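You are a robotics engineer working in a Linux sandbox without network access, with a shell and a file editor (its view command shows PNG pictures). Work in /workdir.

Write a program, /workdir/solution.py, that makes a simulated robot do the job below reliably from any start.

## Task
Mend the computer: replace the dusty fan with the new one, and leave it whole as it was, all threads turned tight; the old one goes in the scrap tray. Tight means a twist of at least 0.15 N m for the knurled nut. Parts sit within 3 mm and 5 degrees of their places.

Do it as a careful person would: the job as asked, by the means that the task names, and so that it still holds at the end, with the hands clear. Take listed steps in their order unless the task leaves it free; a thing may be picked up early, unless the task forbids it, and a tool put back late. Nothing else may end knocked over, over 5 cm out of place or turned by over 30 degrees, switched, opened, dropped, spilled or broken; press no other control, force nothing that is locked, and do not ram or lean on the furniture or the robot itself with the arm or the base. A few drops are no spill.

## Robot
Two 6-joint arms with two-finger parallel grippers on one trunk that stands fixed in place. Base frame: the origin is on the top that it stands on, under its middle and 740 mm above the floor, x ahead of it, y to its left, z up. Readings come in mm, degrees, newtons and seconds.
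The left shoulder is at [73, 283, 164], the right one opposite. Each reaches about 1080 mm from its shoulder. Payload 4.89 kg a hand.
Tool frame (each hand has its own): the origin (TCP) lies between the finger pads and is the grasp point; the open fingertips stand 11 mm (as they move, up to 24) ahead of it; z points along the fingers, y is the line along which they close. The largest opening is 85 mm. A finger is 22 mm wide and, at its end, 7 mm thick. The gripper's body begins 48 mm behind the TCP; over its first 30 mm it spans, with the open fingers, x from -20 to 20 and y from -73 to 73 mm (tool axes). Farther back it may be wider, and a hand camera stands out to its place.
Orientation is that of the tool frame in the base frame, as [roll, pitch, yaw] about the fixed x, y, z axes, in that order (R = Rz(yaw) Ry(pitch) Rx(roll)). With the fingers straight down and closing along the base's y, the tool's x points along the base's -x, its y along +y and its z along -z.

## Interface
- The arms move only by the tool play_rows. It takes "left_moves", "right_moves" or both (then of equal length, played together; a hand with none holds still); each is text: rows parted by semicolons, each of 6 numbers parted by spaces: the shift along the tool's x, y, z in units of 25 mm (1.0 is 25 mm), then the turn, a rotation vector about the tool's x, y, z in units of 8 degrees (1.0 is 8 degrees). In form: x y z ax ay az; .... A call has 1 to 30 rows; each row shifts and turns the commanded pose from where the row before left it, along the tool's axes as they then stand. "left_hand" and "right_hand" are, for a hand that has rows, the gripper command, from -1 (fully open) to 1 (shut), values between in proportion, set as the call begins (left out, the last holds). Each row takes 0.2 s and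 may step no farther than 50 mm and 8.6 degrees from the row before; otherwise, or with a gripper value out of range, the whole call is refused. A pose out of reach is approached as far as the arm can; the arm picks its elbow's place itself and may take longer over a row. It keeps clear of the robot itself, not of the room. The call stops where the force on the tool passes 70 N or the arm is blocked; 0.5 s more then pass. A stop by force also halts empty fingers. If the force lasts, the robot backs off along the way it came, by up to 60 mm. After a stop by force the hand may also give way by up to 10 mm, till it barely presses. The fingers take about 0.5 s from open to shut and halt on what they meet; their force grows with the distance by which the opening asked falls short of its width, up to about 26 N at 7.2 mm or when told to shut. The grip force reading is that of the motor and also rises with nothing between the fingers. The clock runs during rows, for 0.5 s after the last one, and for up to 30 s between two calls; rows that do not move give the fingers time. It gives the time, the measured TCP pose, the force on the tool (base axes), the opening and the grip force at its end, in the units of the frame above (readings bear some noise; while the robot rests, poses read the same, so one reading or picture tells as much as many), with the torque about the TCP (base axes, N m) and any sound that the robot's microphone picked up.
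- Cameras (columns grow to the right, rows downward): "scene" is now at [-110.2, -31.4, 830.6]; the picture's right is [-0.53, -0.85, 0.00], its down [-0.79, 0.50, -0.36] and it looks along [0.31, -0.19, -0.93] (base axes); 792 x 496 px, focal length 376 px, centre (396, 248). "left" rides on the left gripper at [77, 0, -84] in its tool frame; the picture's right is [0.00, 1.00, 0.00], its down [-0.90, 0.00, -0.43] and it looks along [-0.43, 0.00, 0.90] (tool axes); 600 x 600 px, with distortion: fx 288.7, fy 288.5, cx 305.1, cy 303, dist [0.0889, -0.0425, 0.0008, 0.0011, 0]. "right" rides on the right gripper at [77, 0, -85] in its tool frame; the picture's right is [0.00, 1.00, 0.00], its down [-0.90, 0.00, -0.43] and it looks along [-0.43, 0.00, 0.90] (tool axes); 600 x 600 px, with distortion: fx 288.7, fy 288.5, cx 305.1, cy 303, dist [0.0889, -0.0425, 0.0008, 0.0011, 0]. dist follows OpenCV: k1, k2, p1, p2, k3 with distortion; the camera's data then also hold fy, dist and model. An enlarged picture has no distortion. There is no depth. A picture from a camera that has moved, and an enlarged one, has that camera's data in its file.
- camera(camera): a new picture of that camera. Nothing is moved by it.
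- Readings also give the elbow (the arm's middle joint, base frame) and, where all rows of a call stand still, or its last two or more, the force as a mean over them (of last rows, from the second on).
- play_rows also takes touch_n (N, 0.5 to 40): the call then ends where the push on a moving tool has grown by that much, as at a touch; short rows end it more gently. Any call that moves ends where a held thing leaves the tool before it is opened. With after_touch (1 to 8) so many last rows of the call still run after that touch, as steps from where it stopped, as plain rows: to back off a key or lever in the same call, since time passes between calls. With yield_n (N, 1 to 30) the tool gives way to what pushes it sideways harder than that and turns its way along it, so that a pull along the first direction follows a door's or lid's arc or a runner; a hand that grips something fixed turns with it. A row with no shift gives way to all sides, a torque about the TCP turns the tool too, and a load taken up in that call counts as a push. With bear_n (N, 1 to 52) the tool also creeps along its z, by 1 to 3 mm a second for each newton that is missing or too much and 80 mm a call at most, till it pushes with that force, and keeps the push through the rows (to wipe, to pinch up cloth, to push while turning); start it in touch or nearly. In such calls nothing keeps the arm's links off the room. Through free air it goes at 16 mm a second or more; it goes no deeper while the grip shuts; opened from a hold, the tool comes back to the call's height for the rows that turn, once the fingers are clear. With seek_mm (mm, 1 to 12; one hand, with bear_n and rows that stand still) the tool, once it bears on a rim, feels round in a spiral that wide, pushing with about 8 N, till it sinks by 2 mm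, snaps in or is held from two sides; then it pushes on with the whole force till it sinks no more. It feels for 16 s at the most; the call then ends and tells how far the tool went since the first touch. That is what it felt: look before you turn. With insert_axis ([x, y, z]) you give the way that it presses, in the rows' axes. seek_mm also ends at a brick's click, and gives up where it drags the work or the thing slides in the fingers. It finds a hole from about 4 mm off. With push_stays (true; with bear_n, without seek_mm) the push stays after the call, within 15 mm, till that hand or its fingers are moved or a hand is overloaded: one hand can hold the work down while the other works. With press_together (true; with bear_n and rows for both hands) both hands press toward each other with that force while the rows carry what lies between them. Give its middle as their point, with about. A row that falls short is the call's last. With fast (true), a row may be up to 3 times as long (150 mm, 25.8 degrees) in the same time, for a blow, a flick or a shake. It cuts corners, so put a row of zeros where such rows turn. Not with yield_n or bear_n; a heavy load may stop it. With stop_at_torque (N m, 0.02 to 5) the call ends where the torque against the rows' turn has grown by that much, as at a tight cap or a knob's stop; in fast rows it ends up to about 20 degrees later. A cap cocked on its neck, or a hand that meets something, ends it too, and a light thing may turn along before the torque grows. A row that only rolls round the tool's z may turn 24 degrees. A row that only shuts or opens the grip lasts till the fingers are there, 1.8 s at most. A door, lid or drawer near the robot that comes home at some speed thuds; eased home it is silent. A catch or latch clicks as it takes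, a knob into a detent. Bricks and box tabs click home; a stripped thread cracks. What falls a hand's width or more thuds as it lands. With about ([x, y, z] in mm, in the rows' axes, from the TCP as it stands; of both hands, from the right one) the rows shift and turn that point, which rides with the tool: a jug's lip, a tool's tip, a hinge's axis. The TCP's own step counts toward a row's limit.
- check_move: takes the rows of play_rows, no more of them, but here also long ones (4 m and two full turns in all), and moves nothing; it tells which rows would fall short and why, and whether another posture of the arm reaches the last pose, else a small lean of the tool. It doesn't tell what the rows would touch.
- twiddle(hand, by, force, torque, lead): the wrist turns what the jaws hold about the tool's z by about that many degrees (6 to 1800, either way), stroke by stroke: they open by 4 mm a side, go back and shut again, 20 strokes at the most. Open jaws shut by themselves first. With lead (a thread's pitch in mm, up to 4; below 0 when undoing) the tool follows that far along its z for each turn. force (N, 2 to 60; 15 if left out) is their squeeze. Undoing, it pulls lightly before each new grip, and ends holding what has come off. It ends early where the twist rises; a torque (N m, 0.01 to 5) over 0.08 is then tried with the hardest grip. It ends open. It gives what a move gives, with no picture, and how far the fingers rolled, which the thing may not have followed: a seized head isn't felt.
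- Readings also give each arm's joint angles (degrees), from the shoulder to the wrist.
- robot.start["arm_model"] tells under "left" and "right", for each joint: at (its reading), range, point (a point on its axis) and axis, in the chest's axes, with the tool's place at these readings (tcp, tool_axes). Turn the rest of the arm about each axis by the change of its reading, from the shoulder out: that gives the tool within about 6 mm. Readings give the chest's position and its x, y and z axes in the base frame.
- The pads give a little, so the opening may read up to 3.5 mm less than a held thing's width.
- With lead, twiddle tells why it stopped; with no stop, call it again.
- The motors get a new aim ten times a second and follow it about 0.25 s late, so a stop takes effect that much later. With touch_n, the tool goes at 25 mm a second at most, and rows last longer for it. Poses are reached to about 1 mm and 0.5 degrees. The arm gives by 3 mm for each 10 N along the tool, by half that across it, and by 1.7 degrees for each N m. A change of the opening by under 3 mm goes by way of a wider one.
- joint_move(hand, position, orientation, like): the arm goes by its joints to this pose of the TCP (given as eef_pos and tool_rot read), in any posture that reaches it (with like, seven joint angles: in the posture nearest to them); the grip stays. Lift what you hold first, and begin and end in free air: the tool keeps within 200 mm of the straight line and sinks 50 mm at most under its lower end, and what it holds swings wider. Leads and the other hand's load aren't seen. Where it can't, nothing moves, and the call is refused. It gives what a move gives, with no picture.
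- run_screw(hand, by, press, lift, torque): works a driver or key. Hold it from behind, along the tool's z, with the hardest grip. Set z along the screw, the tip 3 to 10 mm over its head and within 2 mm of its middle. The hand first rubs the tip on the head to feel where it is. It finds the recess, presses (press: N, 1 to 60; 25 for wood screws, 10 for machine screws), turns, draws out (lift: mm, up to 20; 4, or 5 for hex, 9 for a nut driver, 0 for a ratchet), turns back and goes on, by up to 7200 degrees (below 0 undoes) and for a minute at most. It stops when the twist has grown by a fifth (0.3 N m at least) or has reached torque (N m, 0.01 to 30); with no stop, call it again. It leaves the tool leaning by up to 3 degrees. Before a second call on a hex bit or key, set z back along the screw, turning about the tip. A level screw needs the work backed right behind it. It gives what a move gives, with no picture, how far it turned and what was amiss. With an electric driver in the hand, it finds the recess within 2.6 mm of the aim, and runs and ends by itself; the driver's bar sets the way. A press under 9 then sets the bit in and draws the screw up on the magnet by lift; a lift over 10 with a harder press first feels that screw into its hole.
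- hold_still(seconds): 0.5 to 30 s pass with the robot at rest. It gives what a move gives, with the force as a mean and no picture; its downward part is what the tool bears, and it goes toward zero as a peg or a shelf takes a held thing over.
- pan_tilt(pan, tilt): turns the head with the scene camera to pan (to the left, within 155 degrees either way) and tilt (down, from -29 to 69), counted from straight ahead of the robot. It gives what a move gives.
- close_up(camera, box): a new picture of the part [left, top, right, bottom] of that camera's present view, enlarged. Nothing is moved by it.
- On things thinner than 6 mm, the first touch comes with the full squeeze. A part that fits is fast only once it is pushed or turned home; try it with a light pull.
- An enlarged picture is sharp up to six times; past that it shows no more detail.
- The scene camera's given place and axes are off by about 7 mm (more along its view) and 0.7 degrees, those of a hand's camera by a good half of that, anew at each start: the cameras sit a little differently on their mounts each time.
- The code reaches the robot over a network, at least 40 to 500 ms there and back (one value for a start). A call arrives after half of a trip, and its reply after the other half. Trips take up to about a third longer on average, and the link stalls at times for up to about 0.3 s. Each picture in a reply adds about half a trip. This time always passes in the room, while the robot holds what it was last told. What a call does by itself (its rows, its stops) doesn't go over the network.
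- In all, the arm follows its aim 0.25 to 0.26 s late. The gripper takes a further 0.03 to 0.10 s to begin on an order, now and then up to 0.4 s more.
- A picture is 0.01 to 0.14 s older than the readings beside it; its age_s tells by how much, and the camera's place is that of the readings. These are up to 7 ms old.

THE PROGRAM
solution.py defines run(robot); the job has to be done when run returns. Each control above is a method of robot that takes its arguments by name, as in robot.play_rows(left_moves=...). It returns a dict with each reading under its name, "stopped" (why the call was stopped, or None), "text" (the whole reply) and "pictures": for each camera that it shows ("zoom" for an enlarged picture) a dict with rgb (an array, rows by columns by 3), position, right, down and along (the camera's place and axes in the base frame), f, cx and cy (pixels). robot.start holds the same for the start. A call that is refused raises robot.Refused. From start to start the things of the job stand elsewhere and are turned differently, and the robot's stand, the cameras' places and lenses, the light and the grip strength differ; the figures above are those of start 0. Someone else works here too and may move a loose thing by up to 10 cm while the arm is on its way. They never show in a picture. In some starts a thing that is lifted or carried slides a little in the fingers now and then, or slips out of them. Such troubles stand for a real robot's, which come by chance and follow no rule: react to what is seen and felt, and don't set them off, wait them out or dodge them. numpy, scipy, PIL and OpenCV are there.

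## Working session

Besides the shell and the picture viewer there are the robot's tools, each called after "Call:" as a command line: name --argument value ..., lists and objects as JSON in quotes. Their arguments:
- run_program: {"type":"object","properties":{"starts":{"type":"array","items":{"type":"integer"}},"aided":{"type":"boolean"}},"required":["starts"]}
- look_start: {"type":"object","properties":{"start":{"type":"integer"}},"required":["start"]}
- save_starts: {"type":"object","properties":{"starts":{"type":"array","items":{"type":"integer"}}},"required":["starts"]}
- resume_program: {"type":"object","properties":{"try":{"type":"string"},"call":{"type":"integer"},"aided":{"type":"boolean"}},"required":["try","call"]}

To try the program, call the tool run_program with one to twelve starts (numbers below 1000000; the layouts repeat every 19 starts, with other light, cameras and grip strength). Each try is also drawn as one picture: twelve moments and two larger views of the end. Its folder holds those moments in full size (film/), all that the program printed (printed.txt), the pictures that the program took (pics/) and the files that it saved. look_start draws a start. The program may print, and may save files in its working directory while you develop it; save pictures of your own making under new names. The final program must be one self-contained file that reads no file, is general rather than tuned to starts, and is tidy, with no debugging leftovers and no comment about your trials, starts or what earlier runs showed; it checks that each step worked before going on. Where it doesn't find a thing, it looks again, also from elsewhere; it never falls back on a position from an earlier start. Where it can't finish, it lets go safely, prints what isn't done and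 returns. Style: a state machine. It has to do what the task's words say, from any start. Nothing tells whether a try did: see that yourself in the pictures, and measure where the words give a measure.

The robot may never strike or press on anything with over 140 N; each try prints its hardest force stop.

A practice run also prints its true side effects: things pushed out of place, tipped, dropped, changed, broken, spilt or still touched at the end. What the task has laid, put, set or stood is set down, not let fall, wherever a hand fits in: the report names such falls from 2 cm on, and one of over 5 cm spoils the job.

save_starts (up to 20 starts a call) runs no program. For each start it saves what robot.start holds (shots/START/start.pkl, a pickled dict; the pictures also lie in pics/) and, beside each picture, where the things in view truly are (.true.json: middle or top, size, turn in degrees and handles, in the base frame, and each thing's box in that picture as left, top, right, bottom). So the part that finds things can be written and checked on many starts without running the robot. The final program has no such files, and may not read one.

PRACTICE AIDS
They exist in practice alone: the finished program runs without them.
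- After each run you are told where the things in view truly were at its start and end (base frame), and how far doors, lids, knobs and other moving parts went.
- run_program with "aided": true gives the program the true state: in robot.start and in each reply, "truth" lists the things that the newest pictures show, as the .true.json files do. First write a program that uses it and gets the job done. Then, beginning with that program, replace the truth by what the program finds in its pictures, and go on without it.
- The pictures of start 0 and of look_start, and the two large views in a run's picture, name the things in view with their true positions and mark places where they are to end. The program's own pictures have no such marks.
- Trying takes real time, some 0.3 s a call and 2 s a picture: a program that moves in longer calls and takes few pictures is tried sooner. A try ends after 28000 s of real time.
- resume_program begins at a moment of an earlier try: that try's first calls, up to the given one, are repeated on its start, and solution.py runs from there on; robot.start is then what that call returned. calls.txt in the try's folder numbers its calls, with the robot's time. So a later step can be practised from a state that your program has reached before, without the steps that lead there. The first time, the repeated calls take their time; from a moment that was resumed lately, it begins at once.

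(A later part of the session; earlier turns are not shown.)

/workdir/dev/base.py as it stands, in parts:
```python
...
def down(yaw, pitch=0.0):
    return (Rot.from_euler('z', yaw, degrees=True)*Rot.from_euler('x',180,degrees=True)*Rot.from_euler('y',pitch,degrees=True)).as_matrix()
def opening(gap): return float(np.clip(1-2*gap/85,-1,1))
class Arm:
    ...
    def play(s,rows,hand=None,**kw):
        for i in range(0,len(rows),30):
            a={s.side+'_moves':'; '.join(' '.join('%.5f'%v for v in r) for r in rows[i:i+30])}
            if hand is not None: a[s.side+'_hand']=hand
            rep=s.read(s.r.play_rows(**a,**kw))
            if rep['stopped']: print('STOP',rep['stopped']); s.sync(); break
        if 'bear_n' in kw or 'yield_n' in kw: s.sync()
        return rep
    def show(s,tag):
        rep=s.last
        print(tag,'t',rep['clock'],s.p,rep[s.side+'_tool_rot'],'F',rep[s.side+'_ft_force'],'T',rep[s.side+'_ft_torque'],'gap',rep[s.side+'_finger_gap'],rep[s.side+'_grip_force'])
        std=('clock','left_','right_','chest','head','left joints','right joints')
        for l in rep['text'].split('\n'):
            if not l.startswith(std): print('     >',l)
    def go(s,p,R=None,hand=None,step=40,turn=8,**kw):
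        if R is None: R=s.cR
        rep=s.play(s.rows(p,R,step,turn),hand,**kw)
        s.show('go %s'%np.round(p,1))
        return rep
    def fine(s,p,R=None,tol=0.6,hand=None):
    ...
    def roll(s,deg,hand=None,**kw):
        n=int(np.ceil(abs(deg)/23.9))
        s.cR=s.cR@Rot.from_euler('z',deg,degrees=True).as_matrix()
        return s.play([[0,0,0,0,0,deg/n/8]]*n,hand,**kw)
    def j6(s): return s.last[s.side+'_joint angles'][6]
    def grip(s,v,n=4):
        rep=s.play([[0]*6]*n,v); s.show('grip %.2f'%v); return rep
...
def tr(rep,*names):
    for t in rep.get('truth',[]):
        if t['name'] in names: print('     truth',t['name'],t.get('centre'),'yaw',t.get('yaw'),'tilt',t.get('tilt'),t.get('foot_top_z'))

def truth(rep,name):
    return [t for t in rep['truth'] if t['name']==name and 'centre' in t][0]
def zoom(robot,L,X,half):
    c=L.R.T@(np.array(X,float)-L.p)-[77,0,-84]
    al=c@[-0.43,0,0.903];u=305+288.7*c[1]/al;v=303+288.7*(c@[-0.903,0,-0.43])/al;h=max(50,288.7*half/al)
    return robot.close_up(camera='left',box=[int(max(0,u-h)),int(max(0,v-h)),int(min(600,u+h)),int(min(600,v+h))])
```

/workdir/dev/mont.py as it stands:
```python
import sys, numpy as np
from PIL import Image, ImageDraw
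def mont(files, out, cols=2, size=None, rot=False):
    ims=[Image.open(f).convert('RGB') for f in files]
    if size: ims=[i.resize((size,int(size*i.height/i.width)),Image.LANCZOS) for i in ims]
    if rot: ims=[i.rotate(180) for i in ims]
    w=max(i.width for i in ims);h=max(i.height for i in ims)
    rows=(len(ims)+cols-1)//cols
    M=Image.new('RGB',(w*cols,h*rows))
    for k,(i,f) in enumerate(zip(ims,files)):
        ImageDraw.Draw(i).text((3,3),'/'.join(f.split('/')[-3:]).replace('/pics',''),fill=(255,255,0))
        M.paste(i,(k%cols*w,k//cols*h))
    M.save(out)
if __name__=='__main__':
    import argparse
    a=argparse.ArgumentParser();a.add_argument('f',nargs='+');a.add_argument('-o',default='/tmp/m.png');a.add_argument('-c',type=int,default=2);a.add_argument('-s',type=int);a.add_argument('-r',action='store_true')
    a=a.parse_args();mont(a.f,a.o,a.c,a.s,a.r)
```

```bash
cd /workdir; d=$(ls -d runs/* | tail -1); echo $d; grep -v "STOP" $d/printed.txt | cut -c1-250 | head -n 40; tail -1 $d/calls.txt; python3 dev/mont.py $(ls $d/pics/*zoom.png) -c 3 -s 500 -o /tmp/b.png
```

```text
runs/008_start9
go [246 -76 110] t 198.8 [245.1 -76.1 107.7] [179.9, -0.1, 153.9] F [-0.2, 0.4, -0.5] T [-0.02, 0.04, -0.01] gap 68.8 0.1
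     truth fan [246.0, -76.0, 18.0] yaw 154.0 tilt 0 [10.0, 25.0]
go [246 -76  70] t 200.4 [246.9 -77.2  68.2] [179.9, -0.2, 154.0] F [-0.2, 1.0, -0.6] T [0.02, 0.03, 0.02] gap 68.8 0.1
     truth fan [246.0, -76.0, 18.0] yaw 154.0 tilt 0 [10.0, 25.0]
fine(1) [246. -76.  34.] cmd [246.   -74.98  34.96] t 203.0 [245.9 -76.3  33.7] [179.9, -0.1, 154.0] F [0.0, -0.4, 0.6] T [0.01, -0.01, 0.03] gap 68.8 0.1
grip 1.00 t 204.7 [245.9 -76.4  34. ] [-180.0, -0.1, 154.0] F [0.4, 0.8, 0.4] T [-0.01, 0.01, -0.02] gap 50.0 43.8
     truth fan [246.0, -77.0, 18.0] yaw 154.0 tilt 0 [10.0, 25.0]
go [246 -76  96] t 206.5 [244.7 -75.7  95.7] [-180.0, -0.1, 154.0] F [-0.2, -0.9, -0.9] T [0.02, 0.03, -0.02] gap 50.0 43.5
go [247 160  96] t 210.1 [246.1 159.4  93.9] [179.8, 0.0, -89.1] F [-0.7, -0.1, -0.3] T [0.02, -0.01, 0.0] gap 50.0 43.6
     truth fan [246.0, 159.0, 78.0] yaw -89.0 tilt 0 [70.0, 85.0]
fine(1) [247. 160.  72.] cmd [247.66 160.72  72.96] t 212.5 [247.2 159.8  71.7] [179.8, 0.1, -89.2] F [-0.4, 0.4, 0.3] T [-0.04, -0.01, 0.02] gap 50.0 43.9
     truth fan [247.0, 160.0, 55.0] yaw -89.0 tilt 0 [48.0, 63.0]
go [247.7 160.7  56. ] t 215.7 [247.2 159.8  58.9] [179.5, 0.0, -89.5] F [-3.4, -1.0, 0.2] T [-0.04, 0.03, -0.07] gap 50.0 43.7
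     > stopped in row 9 (left hand): the force on the tool changed by as much as was asked; the commanded pose now lies on the row's line, as far along as the tool got
     truth fan [247.0, 160.0, 43.0] yaw -89.0 tilt 0 [35.0, 50.0]
     truth class computer [265.0, 130.0, 37.0] yaw -90.0 tilt 0 [10.0, 64.0]
go [247.2 159.8  72.9] t 216.9 [249.8 159.8  71.9] [-180.0, 0.0, -89.0] F [-0.4, -0.4, -0.4] T [-0.04, -0.01, 0.03] gap 50.0 43.8
fine(2) [248. 160.  72.] cmd [247.16 159.7   72.66] t 219.2 [248.3 159.6  72.6] [-179.5, 0.0, -88.5] F [-0.7, 0.2, 0.7] T [0.01, -0.01, 0.0] gap 50.0 43.8
go [247.2 159.7  55.7] t 220.6 [248.4 158.9  68.1] [-179.5, 0.0, -88.5] F [0.4, 0.5, 0.9] T [-0.02, 0.02, 0.0] gap 50.0 43.8
     > stopped in row 4 (left hand): the force on the tool changed by as much as was asked; the commanded pose now lies on the row's line, as far along as the tool got
     truth fan [248.0, 159.0, 52.0] yaw -88.0 tilt 0 [44.0, 59.0]
     truth class computer [265.0, 130.0, 37.0] yaw -90.0 tilt 0 [10.0, 64.0]
seek t 224.6 [246.6 159.7  58.8] [-179.9, 0.1, -89.5] F [0.1, 0.0, -0.2] T [0.05, 0.01, 0.03] gap 50.0 43.7
     > the left tool went since the first touch: [-1.8, 1.1, -9.0]
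     > stopped in row 3 (left hand): it sank and bears again, or is held from two sides; the commanded pose is now the measured one
     truth fan [247.0, 160.0, 43.0] yaw -89.0 tilt 0 [35.0, 50.0]
     truth class computer [265.0, 130.0, 37.0] yaw -90.0 tilt 0 [10.0, 64.0]
go [246.6 159.7  72.8] t 225.8 [247.  161.6  72.4] [-179.9, 0.2, -89.5] F [0.7, 0.4, 0.0] T [-0.02, 0.03, 0.02] gap 50.0 43.2
fine(1) [247.  161.5  72. ] cmd [246.22 160.84  71.76] t 227.3 [247.1 161.5  72.2] [-179.9, -0.3, -89.0] F [0.0, -0.3, 0.7] T [0.0, 0.03, 0.01] gap 50.0 43.9
go [246.2 160.8  54.8] t 229.7 [246.4 160.4  58.9] [-179.9, -0.4, -89.2] F [0.5, -0.3, 0.5] T [0.0, -0.01, -0.01] gap 50.0 43.8
     > stopped in row 9 (left hand): the force on the tool changed by as much as was asked; the commanded pose now lies on the row's line, as far along as the tool got
     truth fan [246.0, 160.0, 43.0] yaw -89.0 tilt 0 [35.0, 50.0]
     truth class computer [265.0, 130.0, 37.0] yaw -90.0 tilt 0 [10.0, 64.0]
go [246.4 160.4  72.9] t 230.8 [245.5 161.1  73. ] [180.0, 0.0, -88.7] F [0.5, 0.3, -0.4] T [0.02, -0.03, 0.01] gap 50.0 43.9
fine(1) [245. 160.  72.] cmd [245.24 159.46  71.94] t 232.3 [244.9 160.   71.8] [-180.0, 0.5, -88.7] F [0.2, 0.7, -0.3] T [-0.02, 0.0, -0.02] gap 50.0 43.9
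go [245.2 159.5  54.9] t 233.9 [245.  160.6  67.7] [-179.9, 0.5, -88.7] F [0.1, -0.3, 0.2] T [0.04, 0.0, 0.02] gap 50.0 43.9
     > stopped in row 5 (left hand): the force on the tool changed by as much as was asked; the commanded pose now lies on the row's line, as far along as the tool got
     truth fan [245.0, 161.0, 51.0] yaw -89.0 tilt 0 [44.0, 59.0]
     truth class computer [265.0, 130.0, 37.0] yaw -89.0 tilt 0 [10.0, 64.0]
seek t 240.3 [246.5 161.6  58.7] [-179.9, 0.0, -89.9] F [-1.0, -1.3, 0.3] T [0.03, 0.01, 0.02] gap 50.0 43.8
192 252.7 s close_up
```

View /tmp/b.png

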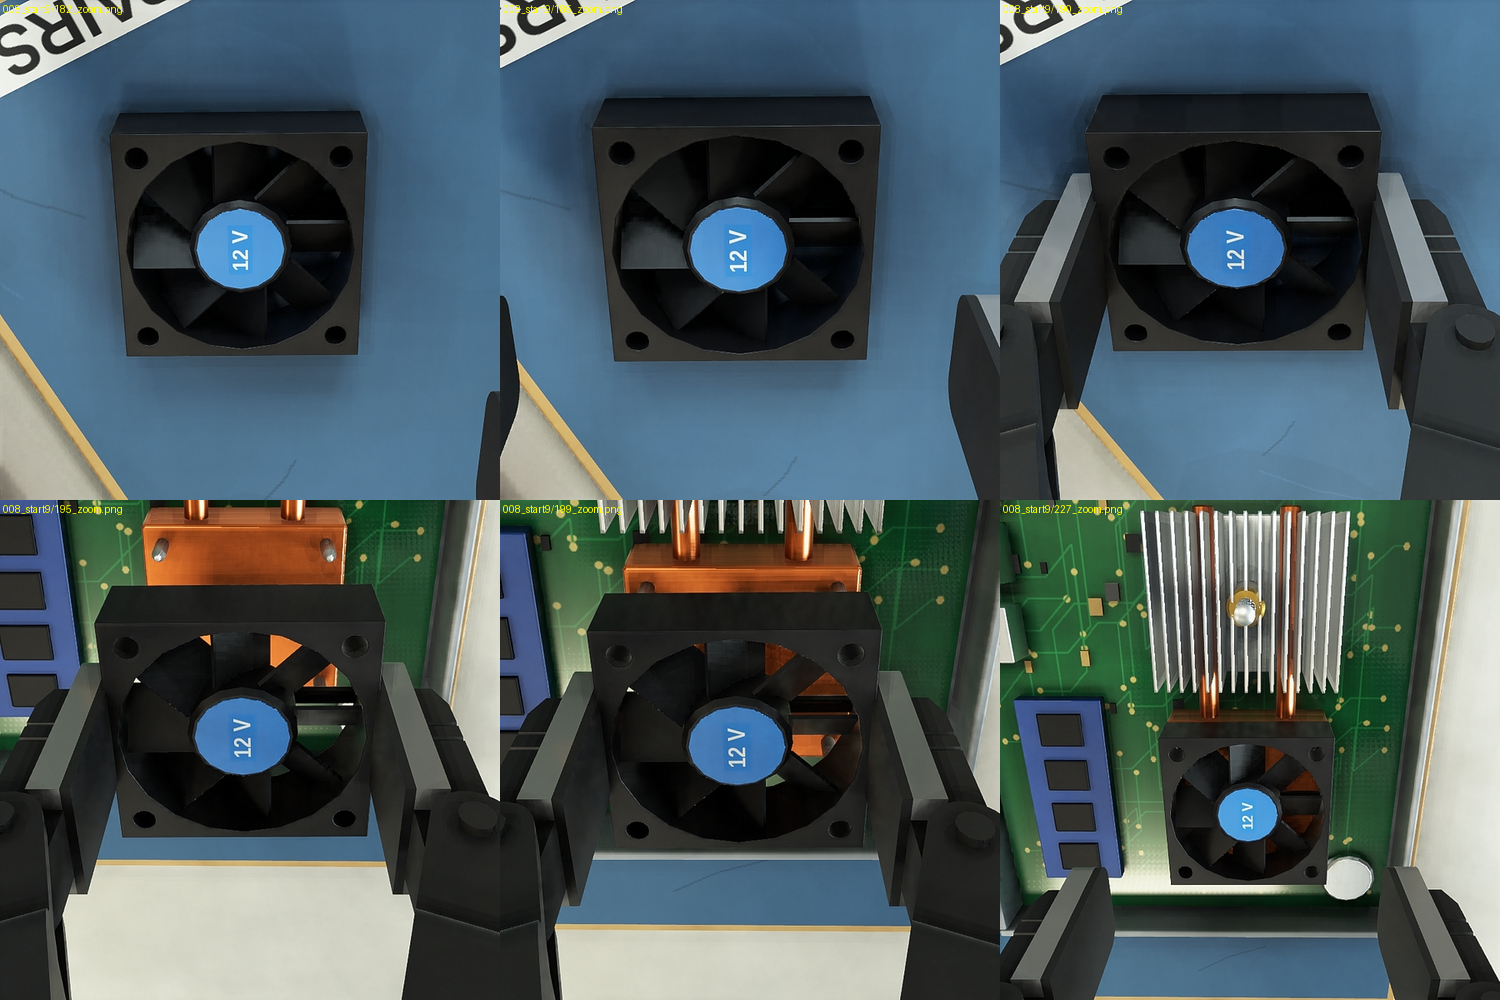

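```bash
cd /workdir; cat dev/base.py > solution.py; cat >> solution.py <<'EOF'
def pic(robot,L,X,half,*names):
    L.play([[0]*6]); r=zoom(robot,L,X,half); tr(r,*names); return r
def run(robot):
    L=Arm(robot,'left')
    L.go([479,132,100],down(270),hand=opening(72)); L.go([479,132,50]); pic(robot,L,[479,132,14],70,'air duct')
    L.fine([479,132,23]); L.grip(1,2); pic(robot,L,[479,120,14],70,'air duct')
    L.go([479,132,100]); L.go([246,133,100]); pic(robot,L,[246,120,91],70,'air duct')
    for off in ((0,0),(1.5,0),(0,-2.5)):
        P=np.array([246+off[0],133+off[1],90.])
        L.fine(P,down(270)); 
        r=L.go(L.cp-[0,0,32],step=2.5,touch_n=8); tr(r,'air duct','class computer')
        if L.p[2]>64:
            r=L.play([[0]*6]*3,bear_n=10,seek_mm=4); L.show('seek'); tr(r,'air duct','class computer')
        if off!=(0,-2.5): L.go(L.cp+[0,0,28],step=10)
    L.grip(opening(72),2); L.go(L.cp+[0,0,50]); r=pic(robot,L,[247,132,50],70,'air duct','class computer')
    c=np.array(truth(r,'class computer')['centre'])
    L.go([461,-1,110],down(180),hand=opening(45)); L.fine([461,-1,28]); L.grip(1,2); pic(robot,L,[461,-1,10],30,'knurled nut')
    L.go([461,-1,100]); N=np.array([c[0]-18,c[1]-30,0])
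    L.go(N+[0,0,100]); pic(robot,L,N+[0,0,80],30,'knurled nut')
    L.roll(L.j6()-150)
    for off in ((2,0),(0,-1.2),(0,0)):
        L.fine(N+[off[0],off[1],97]); 
        r=L.go(L.cp-[0,0,15],step=2,touch_n=5); tr(r,'knurled nut','class computer')
        if L.p[2]>89.5:
            r=L.play([[0]*6]*3,bear_n=8,seek_mm=4); L.show('seek'); tr(r,'knurled nut','class computer')
        if off!=(0,0): L.go(L.cp+[0,0,8],step=5)
    for k in range(12):
        r=L.roll(300,bear_n=4,stop_at_torque=0.1); L.show('stroke %d'%k); tr(r,'knurled nut','class computer')
        if r['stopped']: break
        L.grip(opening(40),1); L.roll(L.j6()-150); L.grip(1,2)
    robot.camera(camera='left')
EOF
```

```text
(no output)
```

Call:
resume_program --try "008_start9" --call 192 --aided true

```text
start 9: the program ran to its end; ended at 361 s after 84 calls; force stops 1, the hardest at 70 N; side effects: pc case is still touched; picture: runs/009_start9/film.png
truly, at the start (base frame, mm): fan middle [246.0, -76.0, 18.0], turned 154.0 degrees; air duct middle [246.0, 132.0, 46.0], turned -90.0 degrees; knurled nut middle [246.0, 100.0, 60.0], turned -90.0 degrees; dusty fan middle [246.0, 160.0, 43.0], turned -90.0 degrees; scrap tray top [266.0, -231.0, 4.0], turned -90.0 degrees; computer leaflet middle [606.0, 515.0, 133.0], turned -90.0 degrees; vice jaw middle [840.0, 199.0, 130.0], slid to -0.0 (shut 0.0, open 80.0); vice screw bar middle [840.0, 124.0, 106.0], turned to 0.0 degrees (shut 0.0, open 200.0); red patch lead middle [370.0, 530.0, 2.0]; scrap tray middle [266.0, -231.0, 13.0], turned -90.0 degrees
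truly, at the end (base frame, mm): fan middle [247.0, 161.0, 43.0], turned -90.0 degrees; air duct middle [246.0, 133.0, 46.0], turned -90.0 degrees; knurled nut middle [484.0, 47.0, 7.0], turned -1.0 degrees; dusty fan middle [263.0, -229.0, 12.0], turned -89.0 degrees; scrap tray top [265.0, -231.0, 4.0], turned -90.0 degrees; class computer middle [264.0, 131.0, 37.0], turned -90.0 degrees; repair board middle [299.0, 70.0, 5.0], turned -90.0 degrees; scrap tray middle [265.0, -231.0, 13.0], turned -90.0 degrees; red banana plug middle [220.0, 510.0, 6.0], turned 94.0 degrees; vice screw bar middle [840.0, 124.0, 106.0], turned to 0.0 degrees (shut 0.0, open 200.0)
truly, parts that move: vice jaw slides from 0 (shut) to 80 (open) mm: -0 at the start, -0 to -0 on the way, -0 at the end; vice screw bar turns from 0 (shut) to 200 (open) degrees: 0 at the start, 0 to 0 on the way, 0 at the end
h knurled nut [484.0, 47.0, 7.0] yaw -1.0 tilt 0 [0.0, 14.0]
     truth class computer [264.0, 131.0, 37.0] yaw -90.0 tilt 0 [10.0, 64.0]
stroke 0 t 335.4 [244.8 100.8  87.9] [-179.8, 0.0, -9.4] F [-0.3, -0.5, 3.9] T [0.0, 0.03, -0.01] gap 0.0 34.3
     > stops so far: 1, the hardest at 70 N
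     truth knurled nut [484.0, 47.0, 7.0] yaw -1.0 tilt 0 [0.0, 14.0]
     truth class computer [264.0, 131.0, 37.0] yaw -90.0 tilt 0 [10.0, 64.0]
grip 0.06 t 337.0 [244.8 100.8  87.9] [-179.8, 0.1, -9.4] F [1.1, 0.4, -0.5] T [-0.02, -0.01, 0.0] gap 39.8 0.1
     > stops so far: 1, the hardest at 70 N
grip 1.00 t 341.4 [245.  100.3  87.8] [179.9, 0.2, -68.5] F [0.5, 0.2, 0.8] T [-0.01, 0.03, 0.02] gap 0.0 35.6
     > stops so far: 1, the hardest at 70 N
stroke 1 t 344.9 [244.7 100.4  87.8] [-180.0, 0.2, -9.0] F [-0.2, -0.1, 4.7] T [0.03, 0.02, -0.01] gap 0.0 35.0
     > stops so far: 1, the hardest at 70 N
     truth knurled nut [484.0, 47.0, 7.0] yaw -1.0 tilt 0 [0.0, 14.0]
     truth class computer [264.0, 131.0, 37.0] yaw -90.0 tilt 0 [10.0, 64.0]
grip 0.06 t 345.9 [244.6 100.5  86.9] [180.0, 0.2, -8.5] F [0.8, -0.1, 0.0] T [0.02, -0.01, -0.01] gap 39.9 0.0
     > stops so far: 1, the hardest at 70 N
grip 1.00 t 350.3 [245.3 100.6  88. ] [179.8, 0.0, -68.4] F [-0.2, 1.5, 4.1] T [0.05, 0.02, -0.02] gap 0.0 35.3
     > stops so far: 1, the hardest at 70 N
stroke 2 t 353.8 [245.2 100.6  88. ] [-179.9, 0.2, -8.8] F [-0.5, 0.5, 3.7] T [0.06, 0.0, 0.0] gap 0.0 35.0
     > stops so far: 1, the hardest at 70 N
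     truth knurled nut [484.0, 47.0, 7.0] yaw -1.0 tilt 0 [0.0, 14.0]
     truth class computer [264.0, 131.0, 37.0] yaw -90.0 tilt 0 [10.0, 64.0]
grip 0.06 t 355.4 [245.1 100.6  88. ] [-179.9, 0.3, -9.0] F [0.3, 0.5, -0.4] T [-0.01, 0.02, 0.01] gap 40.0 0.1
     > stops so far: 1, the hardest at 70 N
grip 1.00 t 360.2 [246.2 100.7  88.1] [179.9, 0.0, -68.0] F [-0.8, 0.7, 5.4] T [0.01, -0.01, -0.02] gap 0.0 34.1
     > stops so far: 1, the hardest at 70 N
STOP stopped in row 2 (left hand): the held thing left the tool; the commanded pose is now the measured one
stroke 3 t 361.1 [246.2 100.7  88.1] [179.9, 0.0, -82.4] F [-0.4, -0.6, 0.3] T [-0.03, 0.02, -0.02] gap 0.0 35.0
     > stops so far: 1, the hardest at 70 N
     > stopped in row 2 (left hand): the held thing left the tool; the commanded pose is now the measured one
     truth knurled nut [484.0, 47.0, 7.0] yaw -1.0 tilt 0 [0.0, 14.0]
     truth class computer [264.0, 131.0, 37.0] yaw -90.0 tilt 0 [10.0, 64.0]
```

```bash
cd /workdir; d=$(ls -d runs/* | tail -1); echo $d; grep -v "STOP\|truth class" $d/printed.txt | cut -c1-150 | head -n 72; tail -1 $d/calls.txt; python3 dev/mont.py $(ls $d/pics/*zoom.png | tail -n +2) -c 3 -s 500 -o /tmp/b.png
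```

```text
runs/009_start9
go [479 132 100] t 254.7 [477.4 130.8 101.9] [-180.0, 0.1, -89.9] F [-0.1, 0.7, -0.4] T [0.02, -0.01, 0.04] gap 72.7 0.0
go [479 132  50] t 255.7 [478.4 131.   51.7] [-180.0, 0.1, -89.9] F [0.0, -0.8, -1.4] T [0.01, 0.0, 0.01] gap 72.7 0.1
     truth air duct [479.0, 132.0, 7.0] yaw -90.0 tilt 0 [0.0, 14.0]
fine(5) [479. 132.  23.] cmd [478.94 133.74  21.56] t 262.1 [479.6 132.5  21.8] [-179.9, 0.1, -89.9] F [0.8, 0.5, -0.6] T [0.0, 0.0, -0.01] gap 72.7 0
grip 1.00 t 263.8 [479.6 132.4  22. ] [-179.9, 0.1, -89.9] F [-0.3, -0.2, -0.7] T [-0.04, 0.0, -0.02] gap 56.9 43.6
     truth air duct [480.0, 132.0, 7.0] yaw -90.0 tilt 0 [0.0, 14.0]
go [479 132 100] t 265.6 [481.6 131.5  97.7] [-179.9, 0.1, -89.9] F [0.3, 0.7, -0.3] T [-0.01, 0.03, -0.05] gap 56.9 43.8
go [246 133 100] t 267.5 [246.4 130.3 102.1] [-180.0, 0.1, -89.9] F [-0.4, 0.4, -0.2] T [0.0, 0.0, 0.0] gap 56.9 43.3
     truth air duct [247.0, 129.0, 87.0] yaw -90.0 tilt 0 [80.0, 94.0]
fine(5) [246. 133.  90.] cmd [245.46 134.74  87.84] t 273.7 [245.6 133.4  88.7] [-179.9, 0.1, -89.9] F [0.3, -0.6, -1.4] T [-0.01, 0.03, 0.0] gap 56.9
go [245.5 134.7  55.8] t 276.9 [245.6 133.6  61.1] [-179.9, 0.1, -89.9] F [0.4, 0.3, 0.1] T [-0.02, 0.03, 0.02] gap 56.9 43.8
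     > stopped in row 13 (left hand): the force on the tool changed by as much as was asked; the commanded pose now lies on the row's line, as far alo
     truth air duct [246.0, 133.0, 46.0] yaw -90.0 tilt 0 [39.0, 53.0]
go [245.6 133.6  89.1] t 278.1 [244.1 134.5  88.1] [-179.9, 0.1, -89.9] F [0.9, -0.1, 0.3] T [0.0, 0.02, -0.01] gap 56.9 43.4
fine(1) [247.5 133.   90. ] cmd [248.1  132.7   90.36] t 279.6 [247.2 132.8  89.3] [-179.9, 0.1, -89.9] F [-0.7, -0.5, -0.3] T [-0.08, -0.02, -0.03] g
go [248.1 132.7  58.4] t 281.9 [249.3 132.9  75.2] [-179.8, -0.3, -89.9] F [0.2, -0.4, 1.4] T [-0.02, 0.03, 0.02] gap 56.9 43.8
     > stopped in row 9 (left hand): the force on the tool changed by as much as was asked; the commanded pose now lies on the row's line, as far alon
     truth air duct [249.0, 132.0, 60.0] yaw -90.0 tilt 1 [52.0, 68.0]
seek t 285.8 [247.3 135.   61.2] [-179.9, -0.1, -90.1] F [0.1, 0.4, -0.2] T [0.0, -0.02, 0.01] gap 56.9 43.1
     > the left tool went since the first touch: [-1.3, 2.5, -13.5]
     > stopped in row 3 (left hand): it sank and bears again, or is held from two sides; the commanded pose is now the measured one
     truth air duct [247.0, 134.0, 46.0] yaw -90.0 tilt 0 [39.0, 53.0]
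go [247.3 135.   89.2] t 287.0 [247.6 134.   89.8] [180.0, 0.0, -90.1] F [0.4, -0.4, -0.3] T [0.0, -0.03, 0.02] gap 56.9 43.3
fine(1) [246.  130.5  90. ] cmd [246.12 130.92  90.12] t 288.5 [246.  131.   90.9] [180.0, 0.0, -90.1] F [0.2, 0.7, -0.3] T [-0.02, 0.0, -0.02] gap 56
go [246.1 130.9  58.1] t 290.8 [246.3 130.7  75.3] [180.0, -0.1, -90.1] F [-0.1, -0.1, 1.2] T [-0.03, 0.01, 0.0] gap 56.9 43.8
     > stopped in row 8 (left hand): the force on the tool changed by as much as was asked; the commanded pose now lies on the row's line, as far alon
     truth air duct [246.0, 130.0, 60.0] yaw -90.0 tilt 0 [53.0, 67.0]
seek t 297.2 [246.  134.1  61.2] [180.0, 0.0, -90.0] F [-0.3, -0.1, 1.5] T [0.02, -0.02, 0.0] gap 56.9 43.6
     > the left tool went since the first touch: [-0.7, 3.6, -13.8]
     > stopped in row 3 (left hand): it sank and bears again, or is held from two sides; the commanded pose is now the measured one
     truth air duct [246.0, 133.0, 46.0] yaw -90.0 tilt 0 [39.0, 53.0]
grip -0.69 t 298.4 [246.  134.1  61.1] [180.0, 0.0, -90.0] F [0.6, 0.0, -0.2] T [-0.04, -0.03, -0.02] gap 72.7 0.0
go [246.  134.1 111.2] t 299.4 [243.3 133.1 114.3] [-179.9, -0.1, -90.0] F [0.4, -0.1, -0.1] T [-0.03, 0.02, -0.01] gap 72.7 0.1
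     truth air duct [246.0, 133.0, 46.0] yaw -90.0 tilt 0 [39.0, 53.0]
go [461  -1 110] t 303.2 [460.4   1.  109.8] [179.9, -0.2, -179.8] F [-0.1, -0.6, -0.2] T [0.01, -0.02, 0.02] gap 44.8 0.0
fine(5) [461.  -1.  28.] cmd [460.2   -1.42  28.18] t 309.4 [461.2  -1.5  28.2] [180.0, -0.1, 179.9] F [0.5, 0.6, 0.8] T [-0.04, 0.02, 0.0] gap 44.8 0
     > stops so far: 1, the hardest at 70 N
grip 1.00 t 311.0 [461.3  -1.4  28.1] [180.0, -0.1, 179.9] F [0.0, 0.0, 0.0] T [-0.02, 0.0, 0.01] gap 0.0 34.8
     > stops so far: 1, the hardest at 70 N
     truth knurled nut [484.0, 47.0, 7.0] yaw -1.0 tilt 0 [0.0, 14.0]
go [461  -1 100] t 312.8 [462.1  -2.9  98.9] [180.0, 0.0, 179.9] F [0.3, -0.2, 0.3] T [-0.03, 0.01, 0.0] gap 0.0 34.8
     > stops so far: 1, the hardest at 70 N
go [246. 101. 100.] t 314.6 [241.8  98.4 100. ] [-179.8, 0.2, 179.9] F [-0.1, 0.4, 0.0] T [0.02, -0.03, -0.01] gap 0.0 34.9
     > stops so far: 1, the hardest at 70 N
     truth knurled nut [484.0, 47.0, 7.0] yaw -1.0 tilt 0 [0.0, 14.0]
fine(5) [248. 101.  97.] cmd [247.64 101.24  96.58] t 321.6 [248.3 100.9  97.7] [179.9, -0.1, -69.1] F [0.1, -0.5, 0.2] T [0.01, -0.05, -0.01] gap 0.0
     > stops so far: 1, the hardest at 70 N
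go [247.6 101.2  81.6] t 323.6 [248.4 100.9  87.9] [179.8, 0.0, -69.1] F [-0.5, -0.2, -0.4] T [0.02, 0.0, -0.02] gap 0.0 34.3
     > stops so far: 1, the hardest at 70 N
     > stopped in row 7 (left hand): the force on the tool changed by as much as was asked; the commanded pose now lies on the row's line, as far alon
     truth knurled nut [484.0, 47.0, 7.0] yaw -1.0 tilt 0 [0.0, 14.0]
go [248.4 100.9  95.9] t 324.6 [248.3 101.6  95.9] [179.9, -0.1, -69.1] F [-1.1, -0.5, 0.9] T [0.0, 0.0, 0.01] gap 0.0 34.7
     > stops so far: 1, the hardest at 70 N
fine(1) [246.   99.8  97. ] cmd [246.48  99.26  97.  ] t 326.1 [246.4  99.7  97.1] [179.8, -0.1, -69.1] F [0.5, -0.1, 0.4] T [0.01, 0.01, 0.03] gap 0.
     > stops so far: 1, the hardest at 70 N
go [246.5  99.3  82. ] t 328.2 [246.5  99.1  88. ] [179.8, 0.0, -69.1] F [-0.5, 0.3, 0.0] T [0.01, 0.01, 0.01] gap 0.0 34.7
     > stops so far: 1, the hardest at 70 N
     > stopped in row 8 (left hand): the force on the tool changed by as much as was asked; the commanded pose now lies on the row's line, as far alon
     truth knurled nut [484.0, 47.0, 7.0] yaw -1.0 tilt 0 [0.0, 14.0]
go [246.5  99.1  96. ] t 329.2 [245.8  99.1  96.6] [179.9, -0.1, -69.1] F [-0.6, -0.3, -0.4] T [-0.01, 0.04, 0.0] gap 0.0 34.4
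     > stops so far: 1, the hardest at 70 N
fine(0) [246. 101.  97.] cmd [246. 101.  97.] t 329.9 [245.7 101.   97.1] [179.8, -0.1, -69.1] F [-0.2, 0.5, 0.7] T [0.02, 0.02, -0.05] gap 0.0 35.2
     > stops so far: 1, the hardest at 70 N
go [246. 101.  82.] t 331.9 [244.9 101.1  88. ] [179.8, 0.0, -69.1] F [-0.6, -0.8, 0.0] T [0.02, -0.02, -0.01] gap 0.0 34.9
     > stops so far: 1, the hardest at 70 N
     > stopped in row 7 (left hand): the force on the tool changed by as much as was asked; the commanded pose now lies on the row's line, as far alon
     truth knurled nut [484.0, 47.0, 7.0] yaw -1.0 tilt 0 [0.0, 14.0]
stroke 0 t 335.4 [244.8 100.8  87.9] [-179.8, 0.0, -9.4] F [-0.3, -0.5, 3.9] T [0.0, 0.03, -0.01] gap 0.0 34.3
     > stops so far: 1, the hardest at 70 N
     truth knurled nut [484.0, 47.0, 7.0] yaw -1.0 tilt 0 [0.0, 14.0]
grip 0.06 t 337.0 [244.8 100.8  87.9] [-179.8, 0.1, -9.4] F [1.1, 0.4, -0.5] T [-0.02, -0.01, 0.0] gap 39.8 0.1
     > stops so far: 1, the hardest at 70 N
276 361.2 s camera
```

```bash
cd /workdir; d=runs/009_start9; grep -n -B2 -A2 "STOP" $d/printed.txt | grep -v "changed by as much\|sank" | sed -n 1,200p | grep -i -B2 -A2 "70\|pass" | head -12 | cut -c1-330; sed -n '226,240p' $d/calls.txt; ls $d/film; python3 dev/mont.py $(ls $d/pics/*zoom.png | tail -n +2) -c 3 -s 450 -o /tmp/b.png
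```

```text
45-     truth class computer [264.0, 131.0, 37.0] yaw -90.0 tilt 0 [10.0, 64.0]
46-go [461  -1 110] t 303.2 [460.4   1.  109.8] [179.9, -0.2, -179.8] F [-0.1, -0.6, -0.2] T [0.01, -0.02, 0.02] gap 44.8 0.0
47:STOP stopped in row 4 (left hand): the force on the tool passed its limit at 70 N (the readings are from after the stop); the commanded pose is now the measured one
48-fine(5) [461.  -1.  28.] cmd [460.2   -1.42  28.18] t 309.4 [461.2  -1.5  28.2] [180.0, -0.1, 179.9] F [0.5, 0.6, 0.8] T [-0.04, 0.02, 0.0] gap 44.8 0.2
49-     > stops so far: 1, the hardest at 70 N
--
58-fine(5) [248. 101.  97.] cmd [247.64 101.24  96.58] t 321.6 [248.3 100.9  97.7] [179.9, -0.1, -69.1] F [0.1, -0.5, 0.2] T [0.01, -0.05, -0.01] gap 0.0 35.1
59-     > stops so far: 1, the hardest at 70 N
61-go [247.6 101.2  81.6] t 323.6 [248.4 100.9  87.9] [179.8, 0.0, -69.1] F [-0.5, -0.2, -0.4] T [0.02, 0.0, -0.02] gap 0.0 34.3
62-     > stops so far: 1, the hardest at 70 N
--
68-fine(1) [246.   99.8  97. ] cmd [246.48  99.26  97.  ] t 326.1 [246.4  99.7  97.1] [179.8, -0.1, -69.1] F [0.5, -0.1, 0.4] T [0.01, 0.01, 0.03] gap 0.0 34.5
226 288.5 s play_rows
227 290.8 s play_rows
228 297.2 s play_rows
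229 298.4 s play_rows
230 299.4 s play_rows
231 300.2 s play_rows
232 300.2 s close_up
233 303.2 s play_rows
234 304.8 s play_rows
235 305.6 s play_rows
236 306.4 s play_rows
237 307.1 s play_rows
238 307.9 s play_rows
239 308.7 s play_rows
240 309.4 s play_rows
00_195s.png
01_205s.png
02_217s.png
03_230s.png
04_242s.png
05_256s.png
06_286s.png
07_303s.png
08_319s.png
09_337s.png
10_355s.png
11_361s.png
```

View /tmp/b.png

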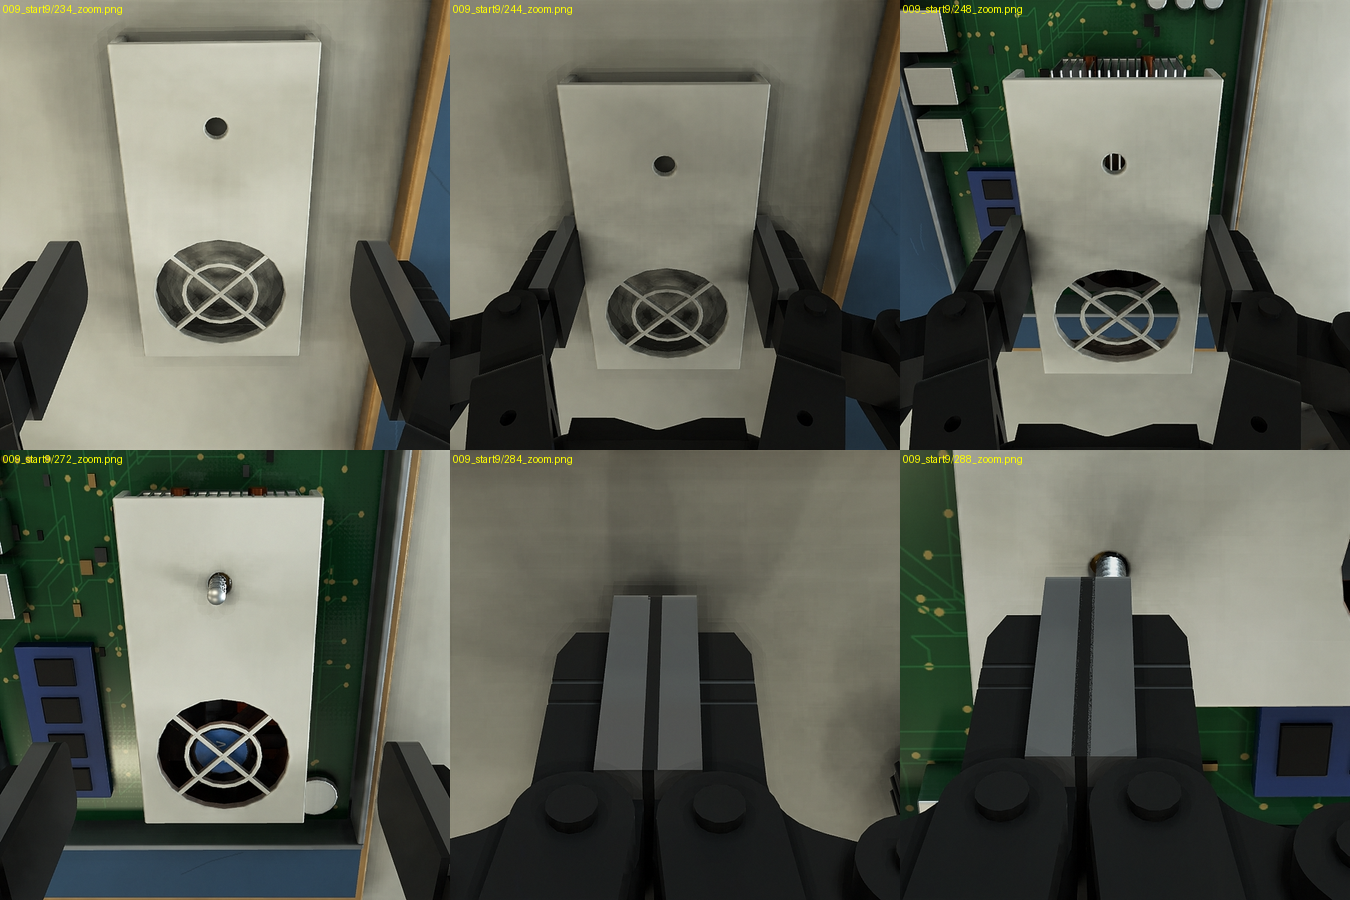

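```bash
cd /workdir; python3 - <<'EOF'
from PIL import Image
fs=['runs/009_start9/film/%s.png'%n for n in ('05_256s','06_286s','07_303s','08_319s')]
ims=[Image.open(f) for f in fs]; print(ims[0].size)
w,h=ims[0].size
M=Image.new('RGB',(1400,500))
for k,i in enumerate(ims): M.paste(i.crop((int(w*.33),int(h*.08),int(w*.68),int(h*.48))).resize((700,500//2*1+0) if False else (350,250)).resize((350,250)),(k*350,0))
M=M.crop((0,0,1400,250)); M.save('/tmp/b.png')
EOF
```

```text
(640, 400)
```

View /tmp/b.png

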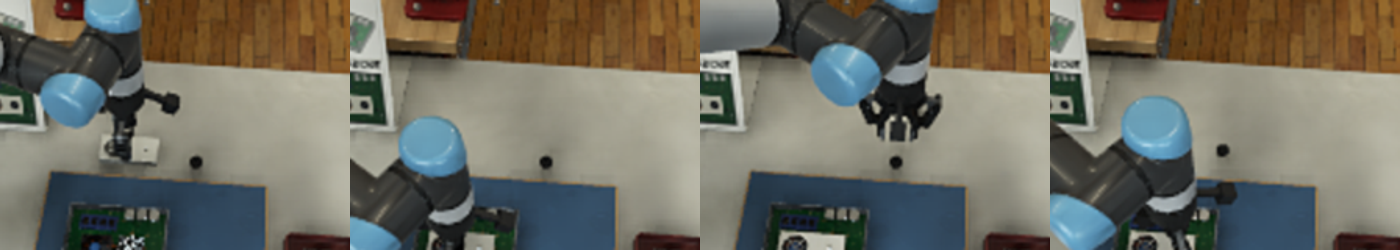

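```bash
cd /workdir; cat dev/base.py > solution.py; cat >> solution.py <<'EOF'
def pic(robot,L,X,half,*names):
    L.play([[0]*6]); r=zoom(robot,L,X,half); tr(r,*names); return r
def run(robot):
    L=Arm(robot,'left')
    tr(robot.start,'knurled nut')
    for z in (100,85,70,55,45):
        L.go([461,-1,z],down(180)); r=robot.camera(camera='left'); tr(r,'knurled nut')
    r=L.go([461,-1,28],step=3,touch_n=5); r=robot.camera(camera='left'); tr(r,'knurled nut')
EOF
```

```text
(no output)
```

Call:
resume_program --try "009_start9" --call 233 --aided true

```text
start 9: the program ran to its end; ended at 309 s after 12 calls; force stops 0; side effects: none; picture: runs/010_start9/film.png
truly, at the start (base frame, mm): fan middle [246.0, -76.0, 18.0], turned 154.0 degrees; air duct middle [246.0, 132.0, 46.0], turned -90.0 degrees; knurled nut middle [246.0, 100.0, 60.0], turned -90.0 degrees; dusty fan middle [246.0, 160.0, 43.0], turned -90.0 degrees; scrap tray top [266.0, -231.0, 4.0], turned -90.0 degrees; computer leaflet middle [606.0, 515.0, 133.0], turned -90.0 degrees; vice jaw middle [840.0, 199.0, 130.0], slid to -0.0 (shut 0.0, open 80.0); vice screw bar middle [840.0, 124.0, 106.0], turned to 0.0 degrees (shut 0.0, open 200.0); red patch lead middle [370.0, 530.0, 2.0]; scrap tray middle [266.0, -231.0, 13.0], turned -90.0 degrees
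truly, at the end (base frame, mm): fan middle [247.0, 161.0, 43.0], turned -90.0 degrees; air duct middle [246.0, 133.0, 46.0], turned -90.0 degrees; knurled nut middle [484.0, 47.0, 7.0], turned -17.0 degrees; dusty fan middle [263.0, -229.0, 12.0], turned -89.0 degrees; scrap tray top [265.0, -231.0, 4.0], turned -90.0 degrees; repair board middle [299.0, 70.0, 5.0], turned -90.0 degrees; class computer middle [264.0, 131.0, 37.0], turned -90.0 degrees; scrap tray middle [265.0, -231.0, 13.0], turned -90.0 degrees; vice screw bar middle [840.0, 124.0, 106.0], turned to 0.0 degrees (shut 0.0, open 200.0); vice jaw middle [840.0, 199.0, 130.0], slid to -0.0 (shut 0.0, open 80.0)
truly, parts that move: vice jaw slides from 0 (shut) to 80 (open) mm: -0 at the start, -0 to -0 on the way, -0 at the end; vice screw bar turns from 0 (shut) to 200 (open) degrees: 0 at the start, 0 to 0 on the way, 0 at the end
     truth knurled nut [461.0, -1.0, 7.0] yaw -15.0 tilt 0 [0.0, 14.0]
go [461  -1 100] t 304.0 [461.2  -1.   99.7] [-180.0, -0.1, 179.8] F [-0.2, 0.2, -0.5] T [-0.01, 0.04, -0.01] gap 44.7 0.0
     truth knurled nut [461.0, -1.0, 7.0] yaw -15.0 tilt 0 [0.0, 14.0]
go [461  -1  85] t 304.9 [461.9  -2.5  85.4] [-180.0, -0.1, 179.8] F [-0.7, 0.0, -0.7] T [-0.05, 0.01, 0.0] gap 44.7 0.0
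     truth knurled nut [461.0, -1.0, 7.0] yaw -15.0 tilt 0 [0.0, 14.0]
go [461  -1  70] t 305.8 [462.8  -2.4  70.8] [-180.0, -0.1, 179.8] F [0.5, -0.1, 0.8] T [-0.03, 0.01, 0.03] gap 44.7 0.1
     truth knurled nut [463.0, 4.0, 7.0] yaw -15.0 tilt 1 [0.0, 14.0]
go [461  -1  55] t 306.6 [462.3  -2.7  55. ] [-180.0, -0.1, 179.8] F [-0.9, -0.2, -0.8] T [0.01, -0.01, 0.01] gap 44.7 0.0
     truth knurled nut [484.0, 47.0, 7.0] yaw -17.0 tilt 0 [0.0, 14.0]
go [461  -1  45] t 307.5 [463.   -2.2  45.1] [-180.0, -0.1, 179.8] F [0.1, 0.0, -0.3] T [0.0, 0.0, -0.01] gap 44.7 0.1
     truth knurled nut [484.0, 47.0, 7.0] yaw -17.0 tilt 0 [0.0, 14.0]
go [461  -1  28] t 309.3 [463.   -2.2  28.8] [-180.0, 0.0, 179.8] F [0.7, -0.5, -0.3] T [-0.03, -0.01, 0.02] gap 44.7 0.0
     truth knurled nut [484.0, 47.0, 7.0] yaw -17.0 tilt 0 [0.0, 14.0]
```

```bash
cd /workdir; tail -1 runs/010_start9/calls.txt; cat dev/base.py > solution.py; cat >> solution.py <<'EOF'
def pic(robot,L,X,half,*names):
    L.play([[0]*6]); r=zoom(robot,L,X,half); tr(r,*names); return r
def run(robot):
    L=Arm(robot,'left')
    L.go([461,-1,60],down(180)); L.go([484,47,60]); L.fine([484,47,28]); L.grip(1,2); pic(robot,L,[484,47,10],30,'knurled nut')
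    L.go([484,47,100]); N=np.array([246,101,0])
    L.go(N+[0,0,100]); pic(robot,L,N+[0,0,80],30,'knurled nut')
    L.roll(L.j6()-150)
    for off in ((2,0),(0,-1.2),(0,0)):
        L.fine(N+[off[0],off[1],97]); 
        r=L.go(L.cp-[0,0,15],step=2,touch_n=5); tr(r,'knurled nut','class computer')
        if L.p[2]>89.5:
            r=L.play([[0]*6]*3,bear_n=8,seek_mm=4); L.show('seek'); tr(r,'knurled nut','class computer')
        if off!=(0,0): L.go(L.cp+[0,0,8],step=5)
    for k in range(12):
        r=L.roll(300,bear_n=4,stop_at_torque=0.1); L.show('stroke %d'%k); tr(r,'knurled nut','class computer')
        if r['stopped']: break
        L.grip(opening(40),1); L.roll(L.j6()-150); L.grip(1,2)
    robot.camera(camera='left')
EOF
```

```text
245 309.4 s camera
```

Call:
resume_program --try "010_start9" --call 245 --aided true

```text
start 9: the program ran to its end; ended at 385 s after 50 calls; force stops 0; side effects: pc duct is still touched; pc nut is still touched; picture: runs/011_start9/film.png
truly, at the start (base frame, mm): fan middle [246.0, -76.0, 18.0], turned 154.0 degrees; air duct middle [246.0, 132.0, 46.0], turned -90.0 degrees; knurled nut middle [246.0, 100.0, 60.0], turned -90.0 degrees; dusty fan middle [246.0, 160.0, 43.0], turned -90.0 degrees; scrap tray top [266.0, -231.0, 4.0], turned -90.0 degrees; computer leaflet middle [606.0, 515.0, 133.0], turned -90.0 degrees; vice jaw middle [840.0, 199.0, 130.0], slid to -0.0 (shut 0.0, open 80.0); vice screw bar middle [840.0, 124.0, 106.0], turned to 0.0 degrees (shut 0.0, open 200.0); red patch lead middle [370.0, 530.0, 2.0]; scrap tray middle [266.0, -231.0, 13.0], turned -90.0 degrees
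truly, at the end (base frame, mm): fan middle [245.0, 162.0, 43.0], turned -89.0 degrees; air duct middle [244.0, 134.0, 46.0], turned -89.0 degrees; knurled nut middle [245.0, 102.0, 62.0], turned -69.0 degrees; dusty fan middle [263.0, -229.0, 12.0], turned -89.0 degrees; scrap tray top [265.0, -231.0, 4.0], turned -90.0 degrees; class computer middle [263.0, 131.0, 37.0], turned -91.0 degrees; repair board middle [299.0, 70.0, 5.0], turned -90.0 degrees; scrap tray middle [265.0, -231.0, 13.0], turned -90.0 degrees; red banana plug middle [220.0, 510.0, 6.0], turned 94.0 degrees; vice screw bar middle [840.0, 124.0, 106.0], turned to 0.0 degrees (shut 0.0, open 200.0)
truly, parts that move: vice jaw slides from 0 (shut) to 80 (open) mm: -0 at the start, -0 to -0 on the way, -0 at the end; vice screw bar turns from 0 (shut) to 200 (open) degrees: 0 at the start, 0 to 0 on the way, 0 at the end
[263.0, 131.0, 37.0] yaw -90.0 tilt 0 [10.0, 64.0]
stroke 0 t 349.6 [245.7 101.2  85.2] [179.8, 0.3, -8.6] F [-4.7, 0.5, 3.6] T [0.01, 0.03, 0.03] gap 24.1 43.7
     truth knurled nut [245.0, 101.0, 64.0] yaw 156.0 tilt 0 [57.0, 71.0]
     truth class computer [263.0, 131.0, 37.0] yaw -90.0 tilt 0 [10.0, 64.0]
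grip 0.06 t 351.0 [245.7 101.2  85.1] [179.7, 0.2, -8.6] F [-0.5, -0.5, 0.1] T [-0.05, -0.03, 0.0] gap 40.2 0.0
grip 1.00 t 355.3 [245.4 101.2  84.3] [-180.0, -0.2, -68.1] F [-2.0, -1.5, -0.2] T [-0.05, 0.01, 0.04] gap 24.3 43.5
stroke 1 t 358.9 [245.4 101.3  83.5] [179.8, 0.0, -8.3] F [-1.4, -2.0, 3.4] T [-0.01, 0.03, 0.03] gap 24.3 43.5
     truth knurled nut [245.0, 101.0, 64.0] yaw -144.0 tilt 0 [57.0, 71.0]
     truth class computer [263.0, 131.0, 37.0] yaw -90.0 tilt 0 [10.0, 64.0]
grip 0.06 t 360.3 [245.4 101.3  83.4] [179.7, 0.0, -8.5] F [1.0, 0.3, 0.0] T [-0.01, 0.01, -0.02] gap 40.1 0.0
grip 1.00 t 364.6 [245.4 101.5  82. ] [179.7, -0.3, -68.0] F [-2.2, -1.3, 0.0] T [0.0, 0.05, 0.03] gap 23.7 43.9
stroke 2 t 368.2 [245.5 101.3  81.3] [179.8, 0.2, -7.8] F [-4.1, -3.8, 3.5] T [0.04, 0.04, 0.0] gap 23.7 43.8
     truth knurled nut [245.0, 101.0, 63.0] yaw -83.0 tilt 0 [56.0, 70.0]
     truth class computer [264.0, 131.0, 37.0] yaw -90.0 tilt 0 [10.0, 64.0]
grip 0.06 t 369.6 [245.5 101.3  81.3] [179.9, 0.2, -7.8] F [0.3, -0.5, -0.2] T [0.03, 0.02, -0.01] gap 40.3 0.1
grip 1.00 t 374.0 [245.2 101.8  79.2] [180.0, -0.2, -68.5] F [-1.8, -1.4, 0.9] T [0.01, 0.0, -0.03] gap 24.1 44.4
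stroke 3 t 377.5 [245.1 101.6  78.4] [179.8, 0.2, -8.8] F [-4.7, 0.3, 3.6] T [0.03, 0.16, -0.03] gap 24.1 43.7
     truth knurled nut [245.0, 101.0, 62.0] yaw -23.0 tilt 0 [55.0, 69.0]
     truth class computer [264.0, 131.0, 37.0] yaw -90.0 tilt 0 [10.0, 64.0]
grip 0.06 t 379.3 [245.1 101.6  78.4] [179.8, 0.2, -8.9] F [0.3, 0.5, 0.4] T [0.0, -0.02, 0.0] gap 40.1 0.1
grip 1.00 t 383.6 [244.6 102.3  77.3] [179.7, -0.2, -68.0] F [-1.8, -0.2, 2.2] T [0.02, 0.01, -0.03] gap 24.0 43.8
STOP stopped in row 4 (left hand): the torque grew by the amount asked; the commanded pose is now the measured one
stroke 4 t 384.9 [245.  102.3  77.3] [-180.0, -0.1, -114.4] F [-0.1, 0.6, 1.1] T [-0.02, -0.03, 0.03] gap 24.0 43.5
     > stopped in row 4 (left hand): the torque grew by the amount asked; the commanded pose is now the measured one
     truth knurled nut [245.0, 102.0, 62.0] yaw -69.0 tilt 0 [55.0, 69.0]
     truth class computer [263.0, 131.0, 37.0] yaw -91.0 tilt 0 [10.0, 64.0]
```

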